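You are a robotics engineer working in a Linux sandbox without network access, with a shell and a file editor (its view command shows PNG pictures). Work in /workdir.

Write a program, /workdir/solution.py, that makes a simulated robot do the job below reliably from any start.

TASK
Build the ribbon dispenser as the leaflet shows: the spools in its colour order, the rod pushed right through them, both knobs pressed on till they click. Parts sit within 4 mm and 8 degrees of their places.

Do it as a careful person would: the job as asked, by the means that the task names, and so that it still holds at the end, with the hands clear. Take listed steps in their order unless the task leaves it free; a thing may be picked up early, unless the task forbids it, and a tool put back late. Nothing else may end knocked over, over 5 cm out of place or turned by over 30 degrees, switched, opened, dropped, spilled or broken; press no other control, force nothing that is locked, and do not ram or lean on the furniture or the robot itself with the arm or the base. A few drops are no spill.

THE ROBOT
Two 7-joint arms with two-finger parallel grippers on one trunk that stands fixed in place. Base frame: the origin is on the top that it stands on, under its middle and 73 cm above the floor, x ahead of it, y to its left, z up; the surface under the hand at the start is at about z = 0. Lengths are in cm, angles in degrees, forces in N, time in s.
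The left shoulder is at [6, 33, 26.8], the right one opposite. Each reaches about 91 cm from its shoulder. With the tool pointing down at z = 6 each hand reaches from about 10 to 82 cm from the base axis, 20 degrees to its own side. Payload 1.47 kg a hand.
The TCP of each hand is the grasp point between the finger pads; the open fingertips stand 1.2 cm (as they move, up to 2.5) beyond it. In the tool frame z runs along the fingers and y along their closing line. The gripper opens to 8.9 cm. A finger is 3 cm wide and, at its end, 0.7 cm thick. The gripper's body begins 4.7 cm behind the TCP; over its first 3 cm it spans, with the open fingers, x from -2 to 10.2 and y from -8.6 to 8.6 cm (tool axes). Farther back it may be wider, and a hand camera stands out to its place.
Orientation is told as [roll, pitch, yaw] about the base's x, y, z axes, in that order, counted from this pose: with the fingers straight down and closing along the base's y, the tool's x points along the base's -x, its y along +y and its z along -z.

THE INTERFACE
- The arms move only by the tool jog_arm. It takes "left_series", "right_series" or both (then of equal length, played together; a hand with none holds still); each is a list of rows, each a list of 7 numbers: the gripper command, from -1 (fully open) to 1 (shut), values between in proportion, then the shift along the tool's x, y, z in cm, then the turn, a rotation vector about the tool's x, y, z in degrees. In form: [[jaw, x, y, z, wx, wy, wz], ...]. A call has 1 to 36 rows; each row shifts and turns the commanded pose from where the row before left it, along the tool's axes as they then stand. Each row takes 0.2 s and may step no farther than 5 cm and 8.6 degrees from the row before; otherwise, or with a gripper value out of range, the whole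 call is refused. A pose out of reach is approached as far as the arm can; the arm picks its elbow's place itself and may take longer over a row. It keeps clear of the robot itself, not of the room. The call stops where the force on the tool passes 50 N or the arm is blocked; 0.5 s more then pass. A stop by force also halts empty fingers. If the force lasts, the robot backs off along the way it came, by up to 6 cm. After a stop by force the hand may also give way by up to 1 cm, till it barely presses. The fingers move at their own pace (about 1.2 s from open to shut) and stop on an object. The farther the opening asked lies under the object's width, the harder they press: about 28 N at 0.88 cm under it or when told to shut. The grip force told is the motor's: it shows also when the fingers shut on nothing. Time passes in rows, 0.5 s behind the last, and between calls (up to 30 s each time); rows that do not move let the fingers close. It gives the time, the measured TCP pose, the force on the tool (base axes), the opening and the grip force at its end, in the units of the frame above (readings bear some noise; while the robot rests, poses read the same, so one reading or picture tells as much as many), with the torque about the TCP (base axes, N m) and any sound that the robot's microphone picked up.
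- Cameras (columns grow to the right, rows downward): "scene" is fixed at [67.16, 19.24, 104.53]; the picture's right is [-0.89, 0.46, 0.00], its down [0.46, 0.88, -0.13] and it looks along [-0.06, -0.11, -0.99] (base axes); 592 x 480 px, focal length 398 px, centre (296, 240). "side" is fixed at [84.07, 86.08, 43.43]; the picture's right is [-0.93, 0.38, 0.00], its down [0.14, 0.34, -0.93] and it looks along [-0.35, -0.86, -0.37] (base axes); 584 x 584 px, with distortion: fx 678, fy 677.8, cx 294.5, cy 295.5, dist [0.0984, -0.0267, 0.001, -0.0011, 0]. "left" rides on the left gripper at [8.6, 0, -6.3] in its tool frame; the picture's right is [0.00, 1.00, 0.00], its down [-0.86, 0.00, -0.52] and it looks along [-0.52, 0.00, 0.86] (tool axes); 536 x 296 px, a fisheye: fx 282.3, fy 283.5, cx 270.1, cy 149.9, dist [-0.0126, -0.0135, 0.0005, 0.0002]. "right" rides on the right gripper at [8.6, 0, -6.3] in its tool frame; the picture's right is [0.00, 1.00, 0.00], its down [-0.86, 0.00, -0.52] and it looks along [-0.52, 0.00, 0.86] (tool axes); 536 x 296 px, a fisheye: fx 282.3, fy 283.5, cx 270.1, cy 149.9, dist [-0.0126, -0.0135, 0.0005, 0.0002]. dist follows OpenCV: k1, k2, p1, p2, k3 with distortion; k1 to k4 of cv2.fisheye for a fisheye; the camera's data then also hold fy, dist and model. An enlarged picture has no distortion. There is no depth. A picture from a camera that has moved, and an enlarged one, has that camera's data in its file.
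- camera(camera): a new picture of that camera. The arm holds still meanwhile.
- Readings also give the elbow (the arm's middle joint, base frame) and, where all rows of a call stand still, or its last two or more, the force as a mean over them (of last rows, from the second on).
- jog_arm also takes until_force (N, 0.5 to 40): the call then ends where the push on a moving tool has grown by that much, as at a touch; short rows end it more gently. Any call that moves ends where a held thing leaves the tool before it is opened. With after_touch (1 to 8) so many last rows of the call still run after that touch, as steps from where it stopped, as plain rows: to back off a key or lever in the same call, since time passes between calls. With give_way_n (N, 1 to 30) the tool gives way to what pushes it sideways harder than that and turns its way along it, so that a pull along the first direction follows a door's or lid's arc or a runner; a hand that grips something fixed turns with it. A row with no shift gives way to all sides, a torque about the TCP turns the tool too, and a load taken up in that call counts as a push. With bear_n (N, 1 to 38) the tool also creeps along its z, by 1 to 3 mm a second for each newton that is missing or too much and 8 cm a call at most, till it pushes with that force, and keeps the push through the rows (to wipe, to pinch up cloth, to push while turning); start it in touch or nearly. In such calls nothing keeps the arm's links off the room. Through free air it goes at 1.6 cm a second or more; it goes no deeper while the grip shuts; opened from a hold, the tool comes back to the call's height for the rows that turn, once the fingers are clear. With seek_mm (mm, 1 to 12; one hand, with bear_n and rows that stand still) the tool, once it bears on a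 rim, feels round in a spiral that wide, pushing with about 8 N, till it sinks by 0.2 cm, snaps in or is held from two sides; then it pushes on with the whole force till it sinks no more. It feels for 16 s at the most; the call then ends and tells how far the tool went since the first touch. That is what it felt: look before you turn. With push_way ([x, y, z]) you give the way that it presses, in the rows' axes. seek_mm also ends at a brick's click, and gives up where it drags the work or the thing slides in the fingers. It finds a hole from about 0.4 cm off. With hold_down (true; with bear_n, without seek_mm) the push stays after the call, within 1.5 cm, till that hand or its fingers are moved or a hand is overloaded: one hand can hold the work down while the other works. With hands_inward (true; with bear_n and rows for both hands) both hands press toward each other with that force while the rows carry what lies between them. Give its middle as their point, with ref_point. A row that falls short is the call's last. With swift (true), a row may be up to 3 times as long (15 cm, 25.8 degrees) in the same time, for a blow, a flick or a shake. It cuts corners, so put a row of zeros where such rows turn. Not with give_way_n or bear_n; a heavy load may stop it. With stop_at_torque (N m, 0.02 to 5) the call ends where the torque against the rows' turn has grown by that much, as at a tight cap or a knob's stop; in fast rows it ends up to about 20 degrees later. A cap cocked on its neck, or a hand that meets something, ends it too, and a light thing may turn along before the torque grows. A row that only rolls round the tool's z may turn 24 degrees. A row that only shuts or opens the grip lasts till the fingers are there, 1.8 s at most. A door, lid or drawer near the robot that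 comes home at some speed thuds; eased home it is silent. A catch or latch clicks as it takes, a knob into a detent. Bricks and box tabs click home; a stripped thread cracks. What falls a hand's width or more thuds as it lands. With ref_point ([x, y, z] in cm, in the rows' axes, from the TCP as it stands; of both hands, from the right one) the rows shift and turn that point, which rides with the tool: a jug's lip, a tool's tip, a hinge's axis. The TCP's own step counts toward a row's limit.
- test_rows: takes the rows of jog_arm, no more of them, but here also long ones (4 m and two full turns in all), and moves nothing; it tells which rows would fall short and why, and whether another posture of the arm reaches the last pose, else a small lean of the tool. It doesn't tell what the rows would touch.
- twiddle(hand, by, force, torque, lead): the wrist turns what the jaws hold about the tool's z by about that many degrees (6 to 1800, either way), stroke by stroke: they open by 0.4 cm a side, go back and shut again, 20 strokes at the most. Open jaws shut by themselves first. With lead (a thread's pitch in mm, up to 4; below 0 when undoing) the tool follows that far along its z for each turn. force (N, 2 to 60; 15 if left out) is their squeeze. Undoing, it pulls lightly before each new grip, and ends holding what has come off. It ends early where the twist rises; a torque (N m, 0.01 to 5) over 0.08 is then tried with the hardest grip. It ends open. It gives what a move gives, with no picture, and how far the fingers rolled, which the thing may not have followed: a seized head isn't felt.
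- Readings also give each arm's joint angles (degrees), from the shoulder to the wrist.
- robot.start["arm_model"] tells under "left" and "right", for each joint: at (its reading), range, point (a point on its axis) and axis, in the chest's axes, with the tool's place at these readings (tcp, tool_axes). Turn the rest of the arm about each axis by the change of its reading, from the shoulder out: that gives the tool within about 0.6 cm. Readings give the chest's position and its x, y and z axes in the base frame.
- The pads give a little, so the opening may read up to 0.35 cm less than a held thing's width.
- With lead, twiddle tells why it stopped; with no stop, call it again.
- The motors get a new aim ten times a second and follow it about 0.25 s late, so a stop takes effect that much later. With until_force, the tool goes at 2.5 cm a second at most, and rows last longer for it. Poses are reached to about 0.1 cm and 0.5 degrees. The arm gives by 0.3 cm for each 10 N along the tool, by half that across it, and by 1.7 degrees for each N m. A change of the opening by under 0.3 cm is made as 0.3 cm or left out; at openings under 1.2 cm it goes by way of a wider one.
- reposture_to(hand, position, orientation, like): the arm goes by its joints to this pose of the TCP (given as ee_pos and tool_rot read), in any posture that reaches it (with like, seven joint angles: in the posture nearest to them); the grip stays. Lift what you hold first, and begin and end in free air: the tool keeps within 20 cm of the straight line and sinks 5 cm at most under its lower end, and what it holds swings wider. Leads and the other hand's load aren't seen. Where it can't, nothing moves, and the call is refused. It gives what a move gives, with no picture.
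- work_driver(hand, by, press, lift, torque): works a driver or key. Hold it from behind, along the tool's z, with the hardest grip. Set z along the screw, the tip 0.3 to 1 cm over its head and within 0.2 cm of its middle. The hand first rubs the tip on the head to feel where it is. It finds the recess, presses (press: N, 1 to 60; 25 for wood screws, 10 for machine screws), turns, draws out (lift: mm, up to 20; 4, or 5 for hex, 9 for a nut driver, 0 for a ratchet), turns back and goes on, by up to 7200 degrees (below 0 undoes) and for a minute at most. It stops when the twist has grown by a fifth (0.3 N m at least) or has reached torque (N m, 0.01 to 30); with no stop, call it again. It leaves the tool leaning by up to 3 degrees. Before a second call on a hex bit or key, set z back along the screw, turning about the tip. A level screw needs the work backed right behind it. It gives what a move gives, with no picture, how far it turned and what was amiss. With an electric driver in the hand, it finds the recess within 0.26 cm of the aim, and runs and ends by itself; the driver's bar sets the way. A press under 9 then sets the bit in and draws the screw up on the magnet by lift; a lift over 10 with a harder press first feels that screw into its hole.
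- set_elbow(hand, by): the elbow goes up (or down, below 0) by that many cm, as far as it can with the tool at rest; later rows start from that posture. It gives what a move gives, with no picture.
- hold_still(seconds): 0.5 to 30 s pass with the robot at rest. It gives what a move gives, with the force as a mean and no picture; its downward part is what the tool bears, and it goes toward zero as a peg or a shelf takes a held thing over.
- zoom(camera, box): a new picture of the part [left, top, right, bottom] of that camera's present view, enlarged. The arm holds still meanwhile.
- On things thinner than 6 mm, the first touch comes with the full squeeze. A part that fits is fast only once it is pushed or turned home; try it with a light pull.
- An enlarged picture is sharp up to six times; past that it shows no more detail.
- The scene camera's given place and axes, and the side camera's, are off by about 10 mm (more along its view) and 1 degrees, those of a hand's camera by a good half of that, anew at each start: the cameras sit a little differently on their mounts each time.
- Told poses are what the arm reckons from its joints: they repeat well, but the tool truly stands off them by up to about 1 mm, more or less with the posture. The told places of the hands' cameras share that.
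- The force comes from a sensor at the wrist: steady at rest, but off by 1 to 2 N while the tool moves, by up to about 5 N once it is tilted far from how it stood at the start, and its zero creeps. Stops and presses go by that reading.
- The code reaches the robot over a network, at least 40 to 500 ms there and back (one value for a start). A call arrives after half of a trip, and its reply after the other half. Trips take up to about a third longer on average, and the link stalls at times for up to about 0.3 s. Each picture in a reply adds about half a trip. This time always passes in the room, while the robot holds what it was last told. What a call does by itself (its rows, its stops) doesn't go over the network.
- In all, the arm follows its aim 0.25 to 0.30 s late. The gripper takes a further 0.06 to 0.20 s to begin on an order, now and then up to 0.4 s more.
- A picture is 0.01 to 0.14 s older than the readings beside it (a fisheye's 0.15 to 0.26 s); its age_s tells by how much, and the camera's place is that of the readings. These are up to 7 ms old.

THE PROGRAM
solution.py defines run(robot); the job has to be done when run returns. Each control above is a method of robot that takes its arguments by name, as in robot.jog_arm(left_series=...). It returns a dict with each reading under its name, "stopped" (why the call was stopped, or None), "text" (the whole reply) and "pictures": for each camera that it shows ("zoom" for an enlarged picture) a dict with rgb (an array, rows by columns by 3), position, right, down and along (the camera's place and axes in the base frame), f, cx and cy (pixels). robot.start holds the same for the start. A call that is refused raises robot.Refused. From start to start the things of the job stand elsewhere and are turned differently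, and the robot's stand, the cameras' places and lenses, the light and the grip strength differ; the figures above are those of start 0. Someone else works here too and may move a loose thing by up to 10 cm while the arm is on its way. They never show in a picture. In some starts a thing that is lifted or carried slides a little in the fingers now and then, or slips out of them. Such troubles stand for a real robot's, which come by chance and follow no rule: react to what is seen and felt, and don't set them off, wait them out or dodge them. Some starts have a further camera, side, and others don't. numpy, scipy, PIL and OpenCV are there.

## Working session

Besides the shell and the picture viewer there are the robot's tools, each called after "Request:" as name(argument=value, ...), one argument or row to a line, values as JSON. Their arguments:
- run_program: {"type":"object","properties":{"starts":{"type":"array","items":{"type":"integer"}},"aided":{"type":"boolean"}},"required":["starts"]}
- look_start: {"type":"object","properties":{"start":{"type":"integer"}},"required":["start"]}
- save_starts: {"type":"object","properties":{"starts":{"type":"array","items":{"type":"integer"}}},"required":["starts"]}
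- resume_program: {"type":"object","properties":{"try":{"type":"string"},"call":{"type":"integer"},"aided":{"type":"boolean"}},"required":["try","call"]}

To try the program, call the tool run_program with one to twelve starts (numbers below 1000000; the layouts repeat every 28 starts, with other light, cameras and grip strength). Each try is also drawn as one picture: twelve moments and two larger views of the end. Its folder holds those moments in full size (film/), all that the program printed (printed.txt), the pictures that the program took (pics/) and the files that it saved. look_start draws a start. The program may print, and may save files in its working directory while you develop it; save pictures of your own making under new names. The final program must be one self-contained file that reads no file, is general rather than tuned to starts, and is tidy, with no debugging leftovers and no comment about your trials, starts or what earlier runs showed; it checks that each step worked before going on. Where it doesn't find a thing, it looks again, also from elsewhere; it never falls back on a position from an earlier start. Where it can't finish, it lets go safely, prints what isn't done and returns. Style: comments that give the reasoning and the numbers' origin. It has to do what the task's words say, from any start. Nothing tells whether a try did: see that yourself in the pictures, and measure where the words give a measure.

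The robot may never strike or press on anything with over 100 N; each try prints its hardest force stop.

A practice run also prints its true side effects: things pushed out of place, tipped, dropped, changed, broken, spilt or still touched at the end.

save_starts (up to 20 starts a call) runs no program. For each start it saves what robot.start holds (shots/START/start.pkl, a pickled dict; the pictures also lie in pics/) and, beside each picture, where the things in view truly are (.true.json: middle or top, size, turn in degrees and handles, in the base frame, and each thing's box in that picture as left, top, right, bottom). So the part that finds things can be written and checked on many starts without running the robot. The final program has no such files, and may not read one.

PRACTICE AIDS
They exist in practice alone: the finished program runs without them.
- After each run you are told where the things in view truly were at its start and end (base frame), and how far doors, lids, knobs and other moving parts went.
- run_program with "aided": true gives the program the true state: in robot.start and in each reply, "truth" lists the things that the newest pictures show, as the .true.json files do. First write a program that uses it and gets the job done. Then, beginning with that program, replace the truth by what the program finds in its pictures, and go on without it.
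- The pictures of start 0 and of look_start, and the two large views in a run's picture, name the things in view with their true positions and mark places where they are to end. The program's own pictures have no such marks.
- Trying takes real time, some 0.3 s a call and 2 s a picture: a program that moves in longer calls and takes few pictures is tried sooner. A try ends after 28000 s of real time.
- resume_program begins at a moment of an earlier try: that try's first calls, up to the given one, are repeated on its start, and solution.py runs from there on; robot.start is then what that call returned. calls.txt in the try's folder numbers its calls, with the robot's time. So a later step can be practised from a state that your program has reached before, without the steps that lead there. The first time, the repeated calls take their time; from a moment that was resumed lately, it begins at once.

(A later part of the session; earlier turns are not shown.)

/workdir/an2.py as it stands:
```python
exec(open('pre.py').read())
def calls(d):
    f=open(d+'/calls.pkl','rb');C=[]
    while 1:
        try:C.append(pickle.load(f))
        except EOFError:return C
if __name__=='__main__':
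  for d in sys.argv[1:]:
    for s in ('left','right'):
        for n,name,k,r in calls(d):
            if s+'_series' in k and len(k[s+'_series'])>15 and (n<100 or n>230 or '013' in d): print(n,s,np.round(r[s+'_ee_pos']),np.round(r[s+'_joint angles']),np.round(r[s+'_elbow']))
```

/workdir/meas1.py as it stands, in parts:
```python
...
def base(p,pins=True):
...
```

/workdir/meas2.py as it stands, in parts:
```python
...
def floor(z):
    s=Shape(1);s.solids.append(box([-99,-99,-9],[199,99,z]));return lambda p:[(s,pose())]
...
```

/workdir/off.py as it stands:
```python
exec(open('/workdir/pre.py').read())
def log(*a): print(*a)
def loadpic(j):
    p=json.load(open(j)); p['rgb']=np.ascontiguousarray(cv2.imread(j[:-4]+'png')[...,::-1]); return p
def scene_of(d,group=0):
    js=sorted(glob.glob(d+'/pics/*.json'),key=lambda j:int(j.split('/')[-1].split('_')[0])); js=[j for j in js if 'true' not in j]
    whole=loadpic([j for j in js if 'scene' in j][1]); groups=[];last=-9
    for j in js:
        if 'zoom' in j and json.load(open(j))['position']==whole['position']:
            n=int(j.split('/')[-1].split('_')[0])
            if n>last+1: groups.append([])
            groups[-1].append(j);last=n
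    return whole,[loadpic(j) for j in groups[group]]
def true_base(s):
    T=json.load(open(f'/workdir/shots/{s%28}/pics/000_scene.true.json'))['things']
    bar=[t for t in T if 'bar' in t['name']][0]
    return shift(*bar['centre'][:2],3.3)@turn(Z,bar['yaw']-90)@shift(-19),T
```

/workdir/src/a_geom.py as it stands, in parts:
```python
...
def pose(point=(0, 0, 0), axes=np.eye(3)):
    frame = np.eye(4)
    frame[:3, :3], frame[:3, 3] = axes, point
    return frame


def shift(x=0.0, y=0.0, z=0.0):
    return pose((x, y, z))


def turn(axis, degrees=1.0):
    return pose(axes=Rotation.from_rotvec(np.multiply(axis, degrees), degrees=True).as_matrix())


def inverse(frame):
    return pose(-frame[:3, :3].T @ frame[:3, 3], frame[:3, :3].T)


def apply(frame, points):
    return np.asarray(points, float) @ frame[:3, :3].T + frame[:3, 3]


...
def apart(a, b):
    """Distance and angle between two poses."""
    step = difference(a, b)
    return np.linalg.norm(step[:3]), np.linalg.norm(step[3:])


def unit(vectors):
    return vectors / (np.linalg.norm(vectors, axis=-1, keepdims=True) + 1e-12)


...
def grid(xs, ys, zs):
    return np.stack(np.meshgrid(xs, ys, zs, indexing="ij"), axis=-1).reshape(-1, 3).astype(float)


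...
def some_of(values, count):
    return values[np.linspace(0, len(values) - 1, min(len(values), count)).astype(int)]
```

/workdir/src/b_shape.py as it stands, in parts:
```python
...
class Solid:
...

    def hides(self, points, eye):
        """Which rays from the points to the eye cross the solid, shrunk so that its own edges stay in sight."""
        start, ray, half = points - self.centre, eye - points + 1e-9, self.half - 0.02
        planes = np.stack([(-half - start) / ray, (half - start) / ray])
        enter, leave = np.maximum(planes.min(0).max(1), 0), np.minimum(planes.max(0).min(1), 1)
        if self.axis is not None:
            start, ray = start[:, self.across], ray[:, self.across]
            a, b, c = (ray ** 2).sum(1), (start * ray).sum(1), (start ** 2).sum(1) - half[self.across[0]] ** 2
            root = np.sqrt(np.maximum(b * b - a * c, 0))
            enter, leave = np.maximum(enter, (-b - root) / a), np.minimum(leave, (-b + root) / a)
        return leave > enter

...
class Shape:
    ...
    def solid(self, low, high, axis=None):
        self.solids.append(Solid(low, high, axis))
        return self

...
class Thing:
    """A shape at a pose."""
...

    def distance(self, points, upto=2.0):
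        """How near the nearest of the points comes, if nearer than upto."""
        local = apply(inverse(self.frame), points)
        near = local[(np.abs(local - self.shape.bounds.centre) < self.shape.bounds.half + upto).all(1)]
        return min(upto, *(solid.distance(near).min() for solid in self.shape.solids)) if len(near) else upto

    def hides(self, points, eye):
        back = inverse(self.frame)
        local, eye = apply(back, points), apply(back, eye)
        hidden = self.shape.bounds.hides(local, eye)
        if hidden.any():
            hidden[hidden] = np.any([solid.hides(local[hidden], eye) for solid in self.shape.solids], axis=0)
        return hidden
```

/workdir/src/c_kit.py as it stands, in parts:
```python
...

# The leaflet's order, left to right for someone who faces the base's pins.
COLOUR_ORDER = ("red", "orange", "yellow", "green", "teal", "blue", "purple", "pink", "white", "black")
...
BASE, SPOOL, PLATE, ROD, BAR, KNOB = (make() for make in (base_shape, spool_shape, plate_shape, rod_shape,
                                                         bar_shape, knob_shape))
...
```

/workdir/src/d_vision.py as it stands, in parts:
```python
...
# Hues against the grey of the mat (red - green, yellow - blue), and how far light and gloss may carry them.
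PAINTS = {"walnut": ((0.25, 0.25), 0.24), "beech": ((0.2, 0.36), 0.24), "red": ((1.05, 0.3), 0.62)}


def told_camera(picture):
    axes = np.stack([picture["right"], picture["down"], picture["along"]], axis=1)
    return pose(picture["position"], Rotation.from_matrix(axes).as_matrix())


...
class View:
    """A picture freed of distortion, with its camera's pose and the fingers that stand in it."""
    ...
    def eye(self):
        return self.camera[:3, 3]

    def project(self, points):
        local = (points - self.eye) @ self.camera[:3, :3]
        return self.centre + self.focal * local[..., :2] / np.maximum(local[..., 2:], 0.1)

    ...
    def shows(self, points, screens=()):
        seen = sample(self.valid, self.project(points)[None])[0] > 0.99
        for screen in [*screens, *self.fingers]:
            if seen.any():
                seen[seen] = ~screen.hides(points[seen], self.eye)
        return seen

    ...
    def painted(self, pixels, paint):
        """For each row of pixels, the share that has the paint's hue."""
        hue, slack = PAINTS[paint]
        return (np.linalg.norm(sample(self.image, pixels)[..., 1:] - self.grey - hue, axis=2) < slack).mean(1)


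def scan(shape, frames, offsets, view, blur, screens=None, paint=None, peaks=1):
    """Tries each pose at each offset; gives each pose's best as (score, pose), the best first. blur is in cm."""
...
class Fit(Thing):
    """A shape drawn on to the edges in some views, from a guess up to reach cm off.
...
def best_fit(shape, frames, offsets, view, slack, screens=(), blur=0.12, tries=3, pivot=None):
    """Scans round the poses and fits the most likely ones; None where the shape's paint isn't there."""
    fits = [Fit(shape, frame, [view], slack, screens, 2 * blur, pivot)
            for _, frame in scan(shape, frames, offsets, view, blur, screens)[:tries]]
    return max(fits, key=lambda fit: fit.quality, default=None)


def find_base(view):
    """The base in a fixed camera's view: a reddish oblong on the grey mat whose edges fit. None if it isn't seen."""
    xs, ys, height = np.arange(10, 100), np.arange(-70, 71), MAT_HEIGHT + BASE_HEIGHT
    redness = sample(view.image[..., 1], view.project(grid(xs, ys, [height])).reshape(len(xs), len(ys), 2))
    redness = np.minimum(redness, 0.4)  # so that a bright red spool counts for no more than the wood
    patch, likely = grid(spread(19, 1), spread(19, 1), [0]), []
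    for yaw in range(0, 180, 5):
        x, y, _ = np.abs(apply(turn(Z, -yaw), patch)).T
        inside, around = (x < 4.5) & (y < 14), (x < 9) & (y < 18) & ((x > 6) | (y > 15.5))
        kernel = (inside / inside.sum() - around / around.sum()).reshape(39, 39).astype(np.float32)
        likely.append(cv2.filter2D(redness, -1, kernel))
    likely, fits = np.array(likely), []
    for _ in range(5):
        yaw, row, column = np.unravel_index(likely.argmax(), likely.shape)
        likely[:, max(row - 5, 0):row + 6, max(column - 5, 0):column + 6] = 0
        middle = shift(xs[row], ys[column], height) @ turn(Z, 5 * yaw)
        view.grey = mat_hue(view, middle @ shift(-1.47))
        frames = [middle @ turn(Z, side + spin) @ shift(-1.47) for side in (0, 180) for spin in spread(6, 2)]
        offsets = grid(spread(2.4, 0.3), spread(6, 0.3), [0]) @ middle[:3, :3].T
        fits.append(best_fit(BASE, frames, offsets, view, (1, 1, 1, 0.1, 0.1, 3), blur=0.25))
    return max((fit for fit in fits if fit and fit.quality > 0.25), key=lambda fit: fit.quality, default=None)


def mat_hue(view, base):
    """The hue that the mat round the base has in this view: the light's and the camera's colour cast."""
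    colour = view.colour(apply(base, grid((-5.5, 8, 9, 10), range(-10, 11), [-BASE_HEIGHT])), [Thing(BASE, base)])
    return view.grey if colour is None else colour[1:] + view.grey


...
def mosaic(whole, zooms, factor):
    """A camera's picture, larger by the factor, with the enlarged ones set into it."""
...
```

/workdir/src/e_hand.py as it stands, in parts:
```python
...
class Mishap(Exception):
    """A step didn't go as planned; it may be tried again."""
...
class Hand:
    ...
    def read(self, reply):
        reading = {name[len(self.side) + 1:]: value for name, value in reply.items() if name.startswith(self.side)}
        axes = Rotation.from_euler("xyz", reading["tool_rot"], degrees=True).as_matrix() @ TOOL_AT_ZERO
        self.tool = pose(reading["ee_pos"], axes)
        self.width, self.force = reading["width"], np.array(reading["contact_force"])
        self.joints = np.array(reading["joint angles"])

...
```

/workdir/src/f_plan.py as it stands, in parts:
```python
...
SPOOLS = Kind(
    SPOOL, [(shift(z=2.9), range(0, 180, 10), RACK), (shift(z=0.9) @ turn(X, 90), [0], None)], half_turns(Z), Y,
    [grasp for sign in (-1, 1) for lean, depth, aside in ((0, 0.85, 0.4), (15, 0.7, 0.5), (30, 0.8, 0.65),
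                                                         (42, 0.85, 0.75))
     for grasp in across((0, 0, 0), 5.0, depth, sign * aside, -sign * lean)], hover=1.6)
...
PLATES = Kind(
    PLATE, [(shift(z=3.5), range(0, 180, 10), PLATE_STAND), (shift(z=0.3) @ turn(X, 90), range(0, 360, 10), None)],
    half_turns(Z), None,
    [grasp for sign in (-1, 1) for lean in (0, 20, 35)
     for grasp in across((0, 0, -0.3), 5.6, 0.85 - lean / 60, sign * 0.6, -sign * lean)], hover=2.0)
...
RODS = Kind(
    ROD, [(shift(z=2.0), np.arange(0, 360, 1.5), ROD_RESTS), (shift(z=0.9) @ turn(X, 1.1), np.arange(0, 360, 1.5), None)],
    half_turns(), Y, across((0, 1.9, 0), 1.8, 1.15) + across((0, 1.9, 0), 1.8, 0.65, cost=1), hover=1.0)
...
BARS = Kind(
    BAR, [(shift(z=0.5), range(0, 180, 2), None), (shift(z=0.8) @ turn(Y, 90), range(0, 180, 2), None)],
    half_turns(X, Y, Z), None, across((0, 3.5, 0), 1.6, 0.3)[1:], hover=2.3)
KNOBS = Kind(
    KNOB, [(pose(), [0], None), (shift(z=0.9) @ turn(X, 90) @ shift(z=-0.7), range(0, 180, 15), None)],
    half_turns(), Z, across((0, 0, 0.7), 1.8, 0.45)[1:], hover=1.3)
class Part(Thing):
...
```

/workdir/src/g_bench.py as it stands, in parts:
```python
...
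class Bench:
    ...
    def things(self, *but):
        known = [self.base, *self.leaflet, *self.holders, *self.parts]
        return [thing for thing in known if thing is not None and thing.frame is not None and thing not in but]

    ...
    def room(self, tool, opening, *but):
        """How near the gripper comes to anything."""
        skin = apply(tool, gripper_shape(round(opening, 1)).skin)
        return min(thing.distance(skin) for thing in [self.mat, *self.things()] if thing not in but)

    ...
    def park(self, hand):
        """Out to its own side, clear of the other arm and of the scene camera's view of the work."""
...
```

```bash
cd /workdir
python3 - <<'E'
s=open('src/c_kit.py').read()
a=s.index("# The leaflet's order"); b=s.index("BASE_HEIGHT")
s=s[:a]+s[b:]
open('src/c_kit.py','w').write(s)
s=open('src/d_vision.py').read()
a=s.index("PAINTS = "); b=s.index("def told_camera")
s=s[:a]+'''PAINTS = {"walnut": ((0.22, 0.22), 0.24), "beech": ((0.22, 0.43), 0.29), "red": ((0.95, 0.3), 0.55)}
# Brightness and hue of the ribbons against the mat, as means over many kinds of light.
RIBBONS = {"red": (-0.1, 1.06, 0.29), "orange": (0.1, 0.52, 0.79), "yellow": (0.2, 0.12, 1.11),
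           "green": (-0.1, -0.56, 0.09), "teal": (0.0, -0.96, -0.54), "blue": (0.0, -0.35, -0.81),
           "purple": (0.0, 0.38, -0.52), "pink": (0.5, 0.41, -0.06), "white": (0.7, -0.03, -0.06),
           "black": (-0.5, -0.02, -0.1)}


def name_ribbons(colours, names):
    """Pairs colours and names so that they agree best overall, as {index: name}; shade makes brightness count less."""
    misfit = np.linalg.norm((np.reshape(colours, (-1, 1, 3)) - [RIBBONS[name] for name in names]) * (0.3, 1, 1), axis=2)
    return {i: names[j] for i, j in zip(*linear_sum_assignment(misfit ** 2)) if misfit[i, j] < 0.5}


'''+s[b:]
open('src/d_vision.py','w').write(s)
E
cat > src/h_find.py <<'E'
# --------------------------------------------------------------------------------------------------
# Finding the base, the leaflet and the parts
# --------------------------------------------------------------------------------------------------

CELL = 10  # of a search: within it a part looks much the same from the camera
RIBBON_BAND = np.vstack([apply(turn(Y, spin), grid([2.31], spread(0.35, 0.35), [0])) for spin in range(0, 360, 10)])
RIBBON_SIDES = np.vstack([apply(turn(Y, spin), grid([1.65], (-0.9, 0.9), [0])) for spin in range(0, 360, 20)])


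class Finder(Bench):
    def overview(self):
        """The scene camera's view with the hands out of it: as it is, and pieced together three times as large."""
        for hand in self.hands:
            self.park(hand)
        whole = self.robot.camera(camera="scene")["pictures"]["scene"]
        third = np.array(whole["rgb"].shape[1::-1]) / 3
        boxes = [np.r_[np.floor(third * tile), np.ceil(third * tile + third - 0.01)] for tile in np.ndindex(3, 3)]
        zooms = [self.robot.zoom(camera="scene", box=box.astype(int).tolist())["pictures"]["zoom"] for box in boxes]
        camera = self.scene_fix @ told_camera(whole)
        return View(whole, camera), View(mosaic(whole, zooms, 3), camera)

    def align(self, view, base):
        """Moves a fixed camera, which is told to 2 cm and a degree or two, so that it sees the base at that pose."""
        view.grey = mat_hue(view, base)
        frames = [shift(*step * unit(base[:3, 3] - view.eye)) @ base @ turn(Z, spin)
                  for step in spread(4, 1) for spin in spread(1, 0.5)]
        fit = best_fit(BASE, frames, grid(spread(0.8, 0.1), spread(0.8, 0.1), [0]), view, (1, 1, 2, 1, 1, 1),
                       self.things(self.base), blur=0.1)
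        if not fit or fit.quality < 0.5:
            raise Mishap("the scene camera doesn't see the base")
        fix = base @ inverse(fit.frame)
        view.camera, self.scene_fix = fix @ view.camera, fix @ self.scene_fix

    def find(self, kind, view, cells, rests):
        """Parts of the kind that lie in these cells in one of these ways and aren't known yet, with their holders."""
        offsets, likely = grid(spread(CELL / 2 + 0.1, 0.3), spread(CELL / 2 + 0.1, 0.3), [0]), []
        for cell, (rest, yaws, holder) in itertools.product(cells, rests):
            probes = apply(cell, 1.3 * offsets + rest[:3, 3])
            paint = kind.shape.paint
            if view.shows(probes).any() and not (paint and view.painted(view.project(probes)[None], paint) < 0.002):
                frames = [cell @ turn(Z, yaw) @ rest for yaw in yaws]
                likely += [(*entry, holder) for entry in scan(kind.shape, frames, offsets @ cell[:3, :3].T, view, 0.18,
                                                              peaks=3)[:30]]
        tried, found = [], []
        for _, frame, holder in sorted(likely, key=lambda entry: -entry[0]):
            if len(tried) < 60 and sum(apart(frame, other)[0] < 1.5 for other in tried) < 2 and self.vacant(kind, frame):
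                tried.append(frame)
                screens = self.things() + [Thing(holder, frame)] * (holder is not None)
                fit = Fit(kind.shape, frame, [view], (0.3, 0.3, 0.1, 1, 1, 4), screens, 0.3, pose(frame[:3, 3]))
                found.append((fit, holder))
        chosen = []
        for fit, holder in sorted(found, key=lambda entry: -entry[0].quality):
            if fit.quality > 0.3 and self.vacant(kind, fit.frame, [other for other, _ in chosen]):
                chosen.append((fit, holder))
        return chosen

    def vacant(self, kind, frame, others=()):
        """Whether a part may lie there: no known part takes up a good share of its room."""
        skin = apply(frame, some_of(kind.shape.skin, 60))
        parts = [part for part in [*self.parts, *others] if part.frame is not None]
        return all(np.mean(part.distances(skin) < 0.25) < 0.3 for part in parts)
E
python3 - <<'E'
s=open('/workdir/src/b_shape.py').read()
a=s.index("    def distance(self, points, upto"); b=s.index("    def hides(self, points, eye):\n        back")
s=s[:a]+'''    def distances(self, points):
        local = apply(inverse(self.frame), points)
        return np.min([solid.distance(local) for solid in self.shape.solids], axis=0)

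    def distance(self, points, upto=2.0):
        """How near the nearest of the points comes, if nearer than upto."""
        bounds = self.shape.bounds
        near = points[(np.abs(apply(inverse(self.frame), points) - bounds.centre) < bounds.half + upto).all(1)]
        return min(upto, self.distances(near).min()) if len(near) else upto

'''+s[b:]
open('/workdir/src/b_shape.py','w').write(s)
E
cat > t4.py <<'E'
exec(open('off.py').read())
def setup(d,group=0):
    s=int(d.split('start')[1]); whole,z=scene_of(d); B,T=true_base(s)
    v0=View(whole,told_camera(whole)); b0=find_base(v0)
    F=Finder.__new__(Finder);F.base=None;F.leaflet=[];F.holders=[];F.parts=[];F.scene_fix=np.eye(4)
    v=View(mosaic(whole,z,3),told_camera(whole)); F.align(v,b0.frame); v.camera=B@inverse(b0.frame)@v.camera;F.base=Thing(BASE,B)
    if group: v=View(mosaic(whole,scene_of(d,group)[1],3),v.camera,grey=v.grey)
    return F,v,B,T
if __name__=='__main__':
  for d in sys.argv[1:]:
    F,v,B,T=setup(d)
    cells=[B@pose(p) for p in grid(range(-6,25,10),range(-40,41,10),[-2.2])]
    out=[]
    for kind,n,key,off in ((SPOOLS,10,'spool',(0,0,0)),(PLATES,2,'plate',(0,0,.1)),(RODS,1,'rod',(0,-12.75,0)),(BARS,1,'bar',(0,0,0)),(KNOBS,2,'knob',(0,0,.9))):
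        t=time.time();r=F.find(kind,v,cells,kind.rests[:1]);C=np.array([t['centre'] for t in T if key in t['name']])
        e=[np.linalg.norm(C-apply(f.frame,off),axis=1).min() for f,_ in r[:n]]
        out.append('%s %d err %.1f q %.2f next %.2f %ds'%(key,len(e),max(e,default=9),r[:n][-1][0].quality if r else 0,r[n][0].quality if len(r)>n else 0,time.time()-t))
        for f,h in r[:n]:
            F.parts.append(Part(kind,key,f.frame))
            if h:F.holders.append(Thing(h,f.frame))
    print(d[-7:],' | '.join(out),flush=True)
E
export OMP_NUM_THREADS=1; (python3 t4.py runs/014_start{1,3,5,6,7,8} & python3 t4.py runs/014_start{9,10,11,15} runs/011_start{2,4}; wait)
```

```text
_start9 spool 10 err 0.5 q 0.53 next 0.49 4s | plate 2 err 23.4 q 0.61 next 0.59 2s | rod 1 err 0.1 q 0.68 next 0.44 4s | bar 1 err 0.1 q 0.94 next 0.89 12s | knob 2 err 0.1 q 0.93 next 0.00 0s
_start1 spool 10 err 17.3 q 0.75 next 0.71 4s | plate 2 err 34.0 q 0.76 next 0.69 2s | rod 1 err 0.2 q 0.72 next 0.33 4s | bar 1 err 0.2 q 0.93 next 0.92 12s | knob 2 err 0.3 q 0.89 next 0.59 0s
start10 spool 10 err 0.1 q 0.62 next 0.56 4s | plate 2 err 51.6 q 0.67 next 0.66 2s | rod 1 err 0.1 q 0.63 next 0.48 4s | bar 1 err 0.0 q 0.94 next 0.86 10s | knob 2 err 0.1 q 0.92 next 0.00 0s
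_start3 spool 10 err 18.1 q 0.81 next 0.80 4s | plate 2 err 30.7 q 0.80 next 0.80 2s | rod 1 err 0.1 q 0.80 next 0.55 4s | bar 1 err 0.1 q 0.88 next 0.87 11s | knob 2 err 0.1 q 0.89 next 0.33 0s
start11 spool 10 err 11.5 q 0.54 next 0.53 4s | plate 2 err 50.8 q 0.63 next 0.63 2s | rod 1 err 0.1 q 0.76 next 0.45 5s | bar 1 err 0.1 q 0.92 next 0.61 11s | knob 2 err 0.1 q 0.90 next 0.00 0s
_start5 spool 10 err 0.2 q 0.62 next 0.54 4s | plate 2 err 3.7 q 0.64 next 0.60 2s | rod 1 err 0.1 q 0.66 next 0.46 4s | bar 1 err 0.1 q 0.94 next 0.91 9s | knob 2 err 0.1 q 0.91 next 0.36 0s
_start6 spool 10 err 0.2 q 0.65 next 0.56 4s | plate 2 err 25.3 q 0.69 next 0.66 2s | rod 1 err 0.1 q 0.71 next 0.38 4s | bar 1 err 0.0 q 0.95 next 0.92 10s | knob 2 err 0.0 q 0.94 next 0.00 0s
start15 spool 10 err 17.3 q 0.69 next 0.68 4s | plate 2 err 44.6 q 0.73 next 0.70 2s | rod 1 err 0.2 q 0.61 next 0.57 4s | bar 1 err 0.1 q 0.93 next 0.89 13s | knob 2 err 0.1 q 0.96 next 0.00 0s
_start7 spool 10 err 0.4 q 0.52 next 0.51 4s | plate 2 err 68.8 q 0.56 next 0.56 2s | rod 1 err 0.0 q 0.69 next 0.42 4s | bar 1 err 0.1 q 0.95 next 0.84 11s | knob 2 err 0.1 q 0.90 next 0.00 0s
_start2 spool 10 err 0.1 q 0.65 next 0.45 4s | plate 2 err 0.1 q 0.64 next 0.51 2s | rod 1 err 0.0 q 0.71 next 0.57 5s | bar 1 err 0.1 q 0.96 next 0.83 11s | knob 2 err 0.1 q 0.93 next 0.00 0s
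_start8 spool 10 err 0.1 q 0.65 next 0.55 4s | plate 2 err 38.9 q 0.57 next 0.55 2s | rod 1 err 0.1 q 0.55 next 0.48 4s | bar 1 err 0.1 q 0.96 next 0.90 10s | knob 2 err 0.1 q 0.95 next 0.00 0s
_start4 spool 10 err 0.3 q 0.54 next 0.49 4s | plate 2 err 3.5 q 0.63 next 0.61 2s | rod 1 err 0.0 q 0.74 next 0.40 3s | bar 1 err 0.1 q 0.94 next 0.80 10s | knob 2 err 0.1 q 0.91 next 0.00 0s
```

```bash
cd /workdir && ls -la . src && cat build.sh
```

```text
.:
total 200
drwxr-xr-x  8 agent agent  4096 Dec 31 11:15 .
drwxr-xr-x 22 root  root   4096 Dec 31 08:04 ..
-rw-r--r--  1 agent agent   576 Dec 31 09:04 a.py
-rw-r--r--  1 agent agent   809 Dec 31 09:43 an1.py
-rw-r--r--  1 agent agent   465 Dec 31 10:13 an2.py
-rwxr-xr-x  1 agent agent   282 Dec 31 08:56 build.sh
-rw-r--r--  1 agent agent  2721 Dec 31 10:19 dev_aided.py
-rw-r--r--  1 agent agent  4741 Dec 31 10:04 dev_res.py
-rw-r--r--  1 agent agent  1812 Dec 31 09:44 devlog.py
-rw-r--r--  1 agent agent  4789 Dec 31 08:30 fitlib.py
-rw-r--r--  1 agent agent  2250 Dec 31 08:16 lib.py
-rw-r--r--  1 agent agent   935 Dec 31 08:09 m.py
-rw-r--r--  1 agent agent  1987 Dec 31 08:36 meas1.py
-rw-r--r--  1 agent agent  2834 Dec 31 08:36 meas2.py
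-rw-r--r--  1 agent agent   764 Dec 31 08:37 meas3.py
-rw-r--r--  1 agent agent   588 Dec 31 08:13 mont.py
-rw-r--r--  1 agent agent   913 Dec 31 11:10 off.py
-rw-r--r--  1 agent agent  1613 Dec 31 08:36 p_base.pkl
drwxr-xr-x  2 agent agent  4096 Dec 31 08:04 pics
-rw-r--r--  1 agent agent   621 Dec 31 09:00 pre.py
-rw-r--r--  1 agent agent  2927 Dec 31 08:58 probe.py
drwxr-xr-x 23 agent agent  4096 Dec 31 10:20 runs
drwxr-xr-x 38 agent agent  4096 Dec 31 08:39 shots
-rw-r--r--  1 agent agent 68493 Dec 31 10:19 solution.py
drwxr-xr-x  2 agent agent  4096 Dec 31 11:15 src
drwxr-xr-x  3 agent agent  4096 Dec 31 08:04 start0
-rw-r--r--  1 agent agent   546 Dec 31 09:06 t1.py
-rw-r--r--  1 agent agent  2093 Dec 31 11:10 t2.py
-rw-r--r--  1 agent agent  2095 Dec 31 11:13 t3.py
-rw-r--r--  1 agent agent  1366 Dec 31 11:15 t4.py
drwxr-xr-x  2 agent agent  4096 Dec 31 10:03 v

src:
total 92
drwxr-xr-x 2 agent agent  4096 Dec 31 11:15 .
drwxr-xr-x 8 agent agent  4096 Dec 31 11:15 ..
-rw-r--r-- 1 agent agent  2281 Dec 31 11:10 a_geom.py
-rw-r--r-- 1 agent agent  6018 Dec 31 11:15 b_shape.py
-rw-r--r-- 1 agent agent  7158 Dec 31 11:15 c_kit.py
-rw-r--r-- 1 agent agent 16708 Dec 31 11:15 d_vision.py
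-rw-r--r-- 1 agent agent 11582 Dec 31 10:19 e_hand.py
-rw-r--r-- 1 agent agent  4511 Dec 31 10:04 f_plan.py
-rw-r--r-- 1 agent agent  7647 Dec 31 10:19 g_bench.py
-rw-r--r-- 1 agent agent  3965 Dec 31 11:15 h_find.py
-rw-r--r-- 1 agent agent  9740 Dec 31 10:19 i_job.py
#!/bin/bash
# build.sh [devfile...]
python3 - "$@" <<'P'
import glob,sys
parts=[open(f).read().rstrip('\n') for f in sorted(glob.glob('src/*.py'))+sys.argv[1:]]
open('solution.py','w').write('\n\n\n'.join(parts)+'\n')
P
python3 -c "import ast;ast.parse(open('solution.py').read())"
```

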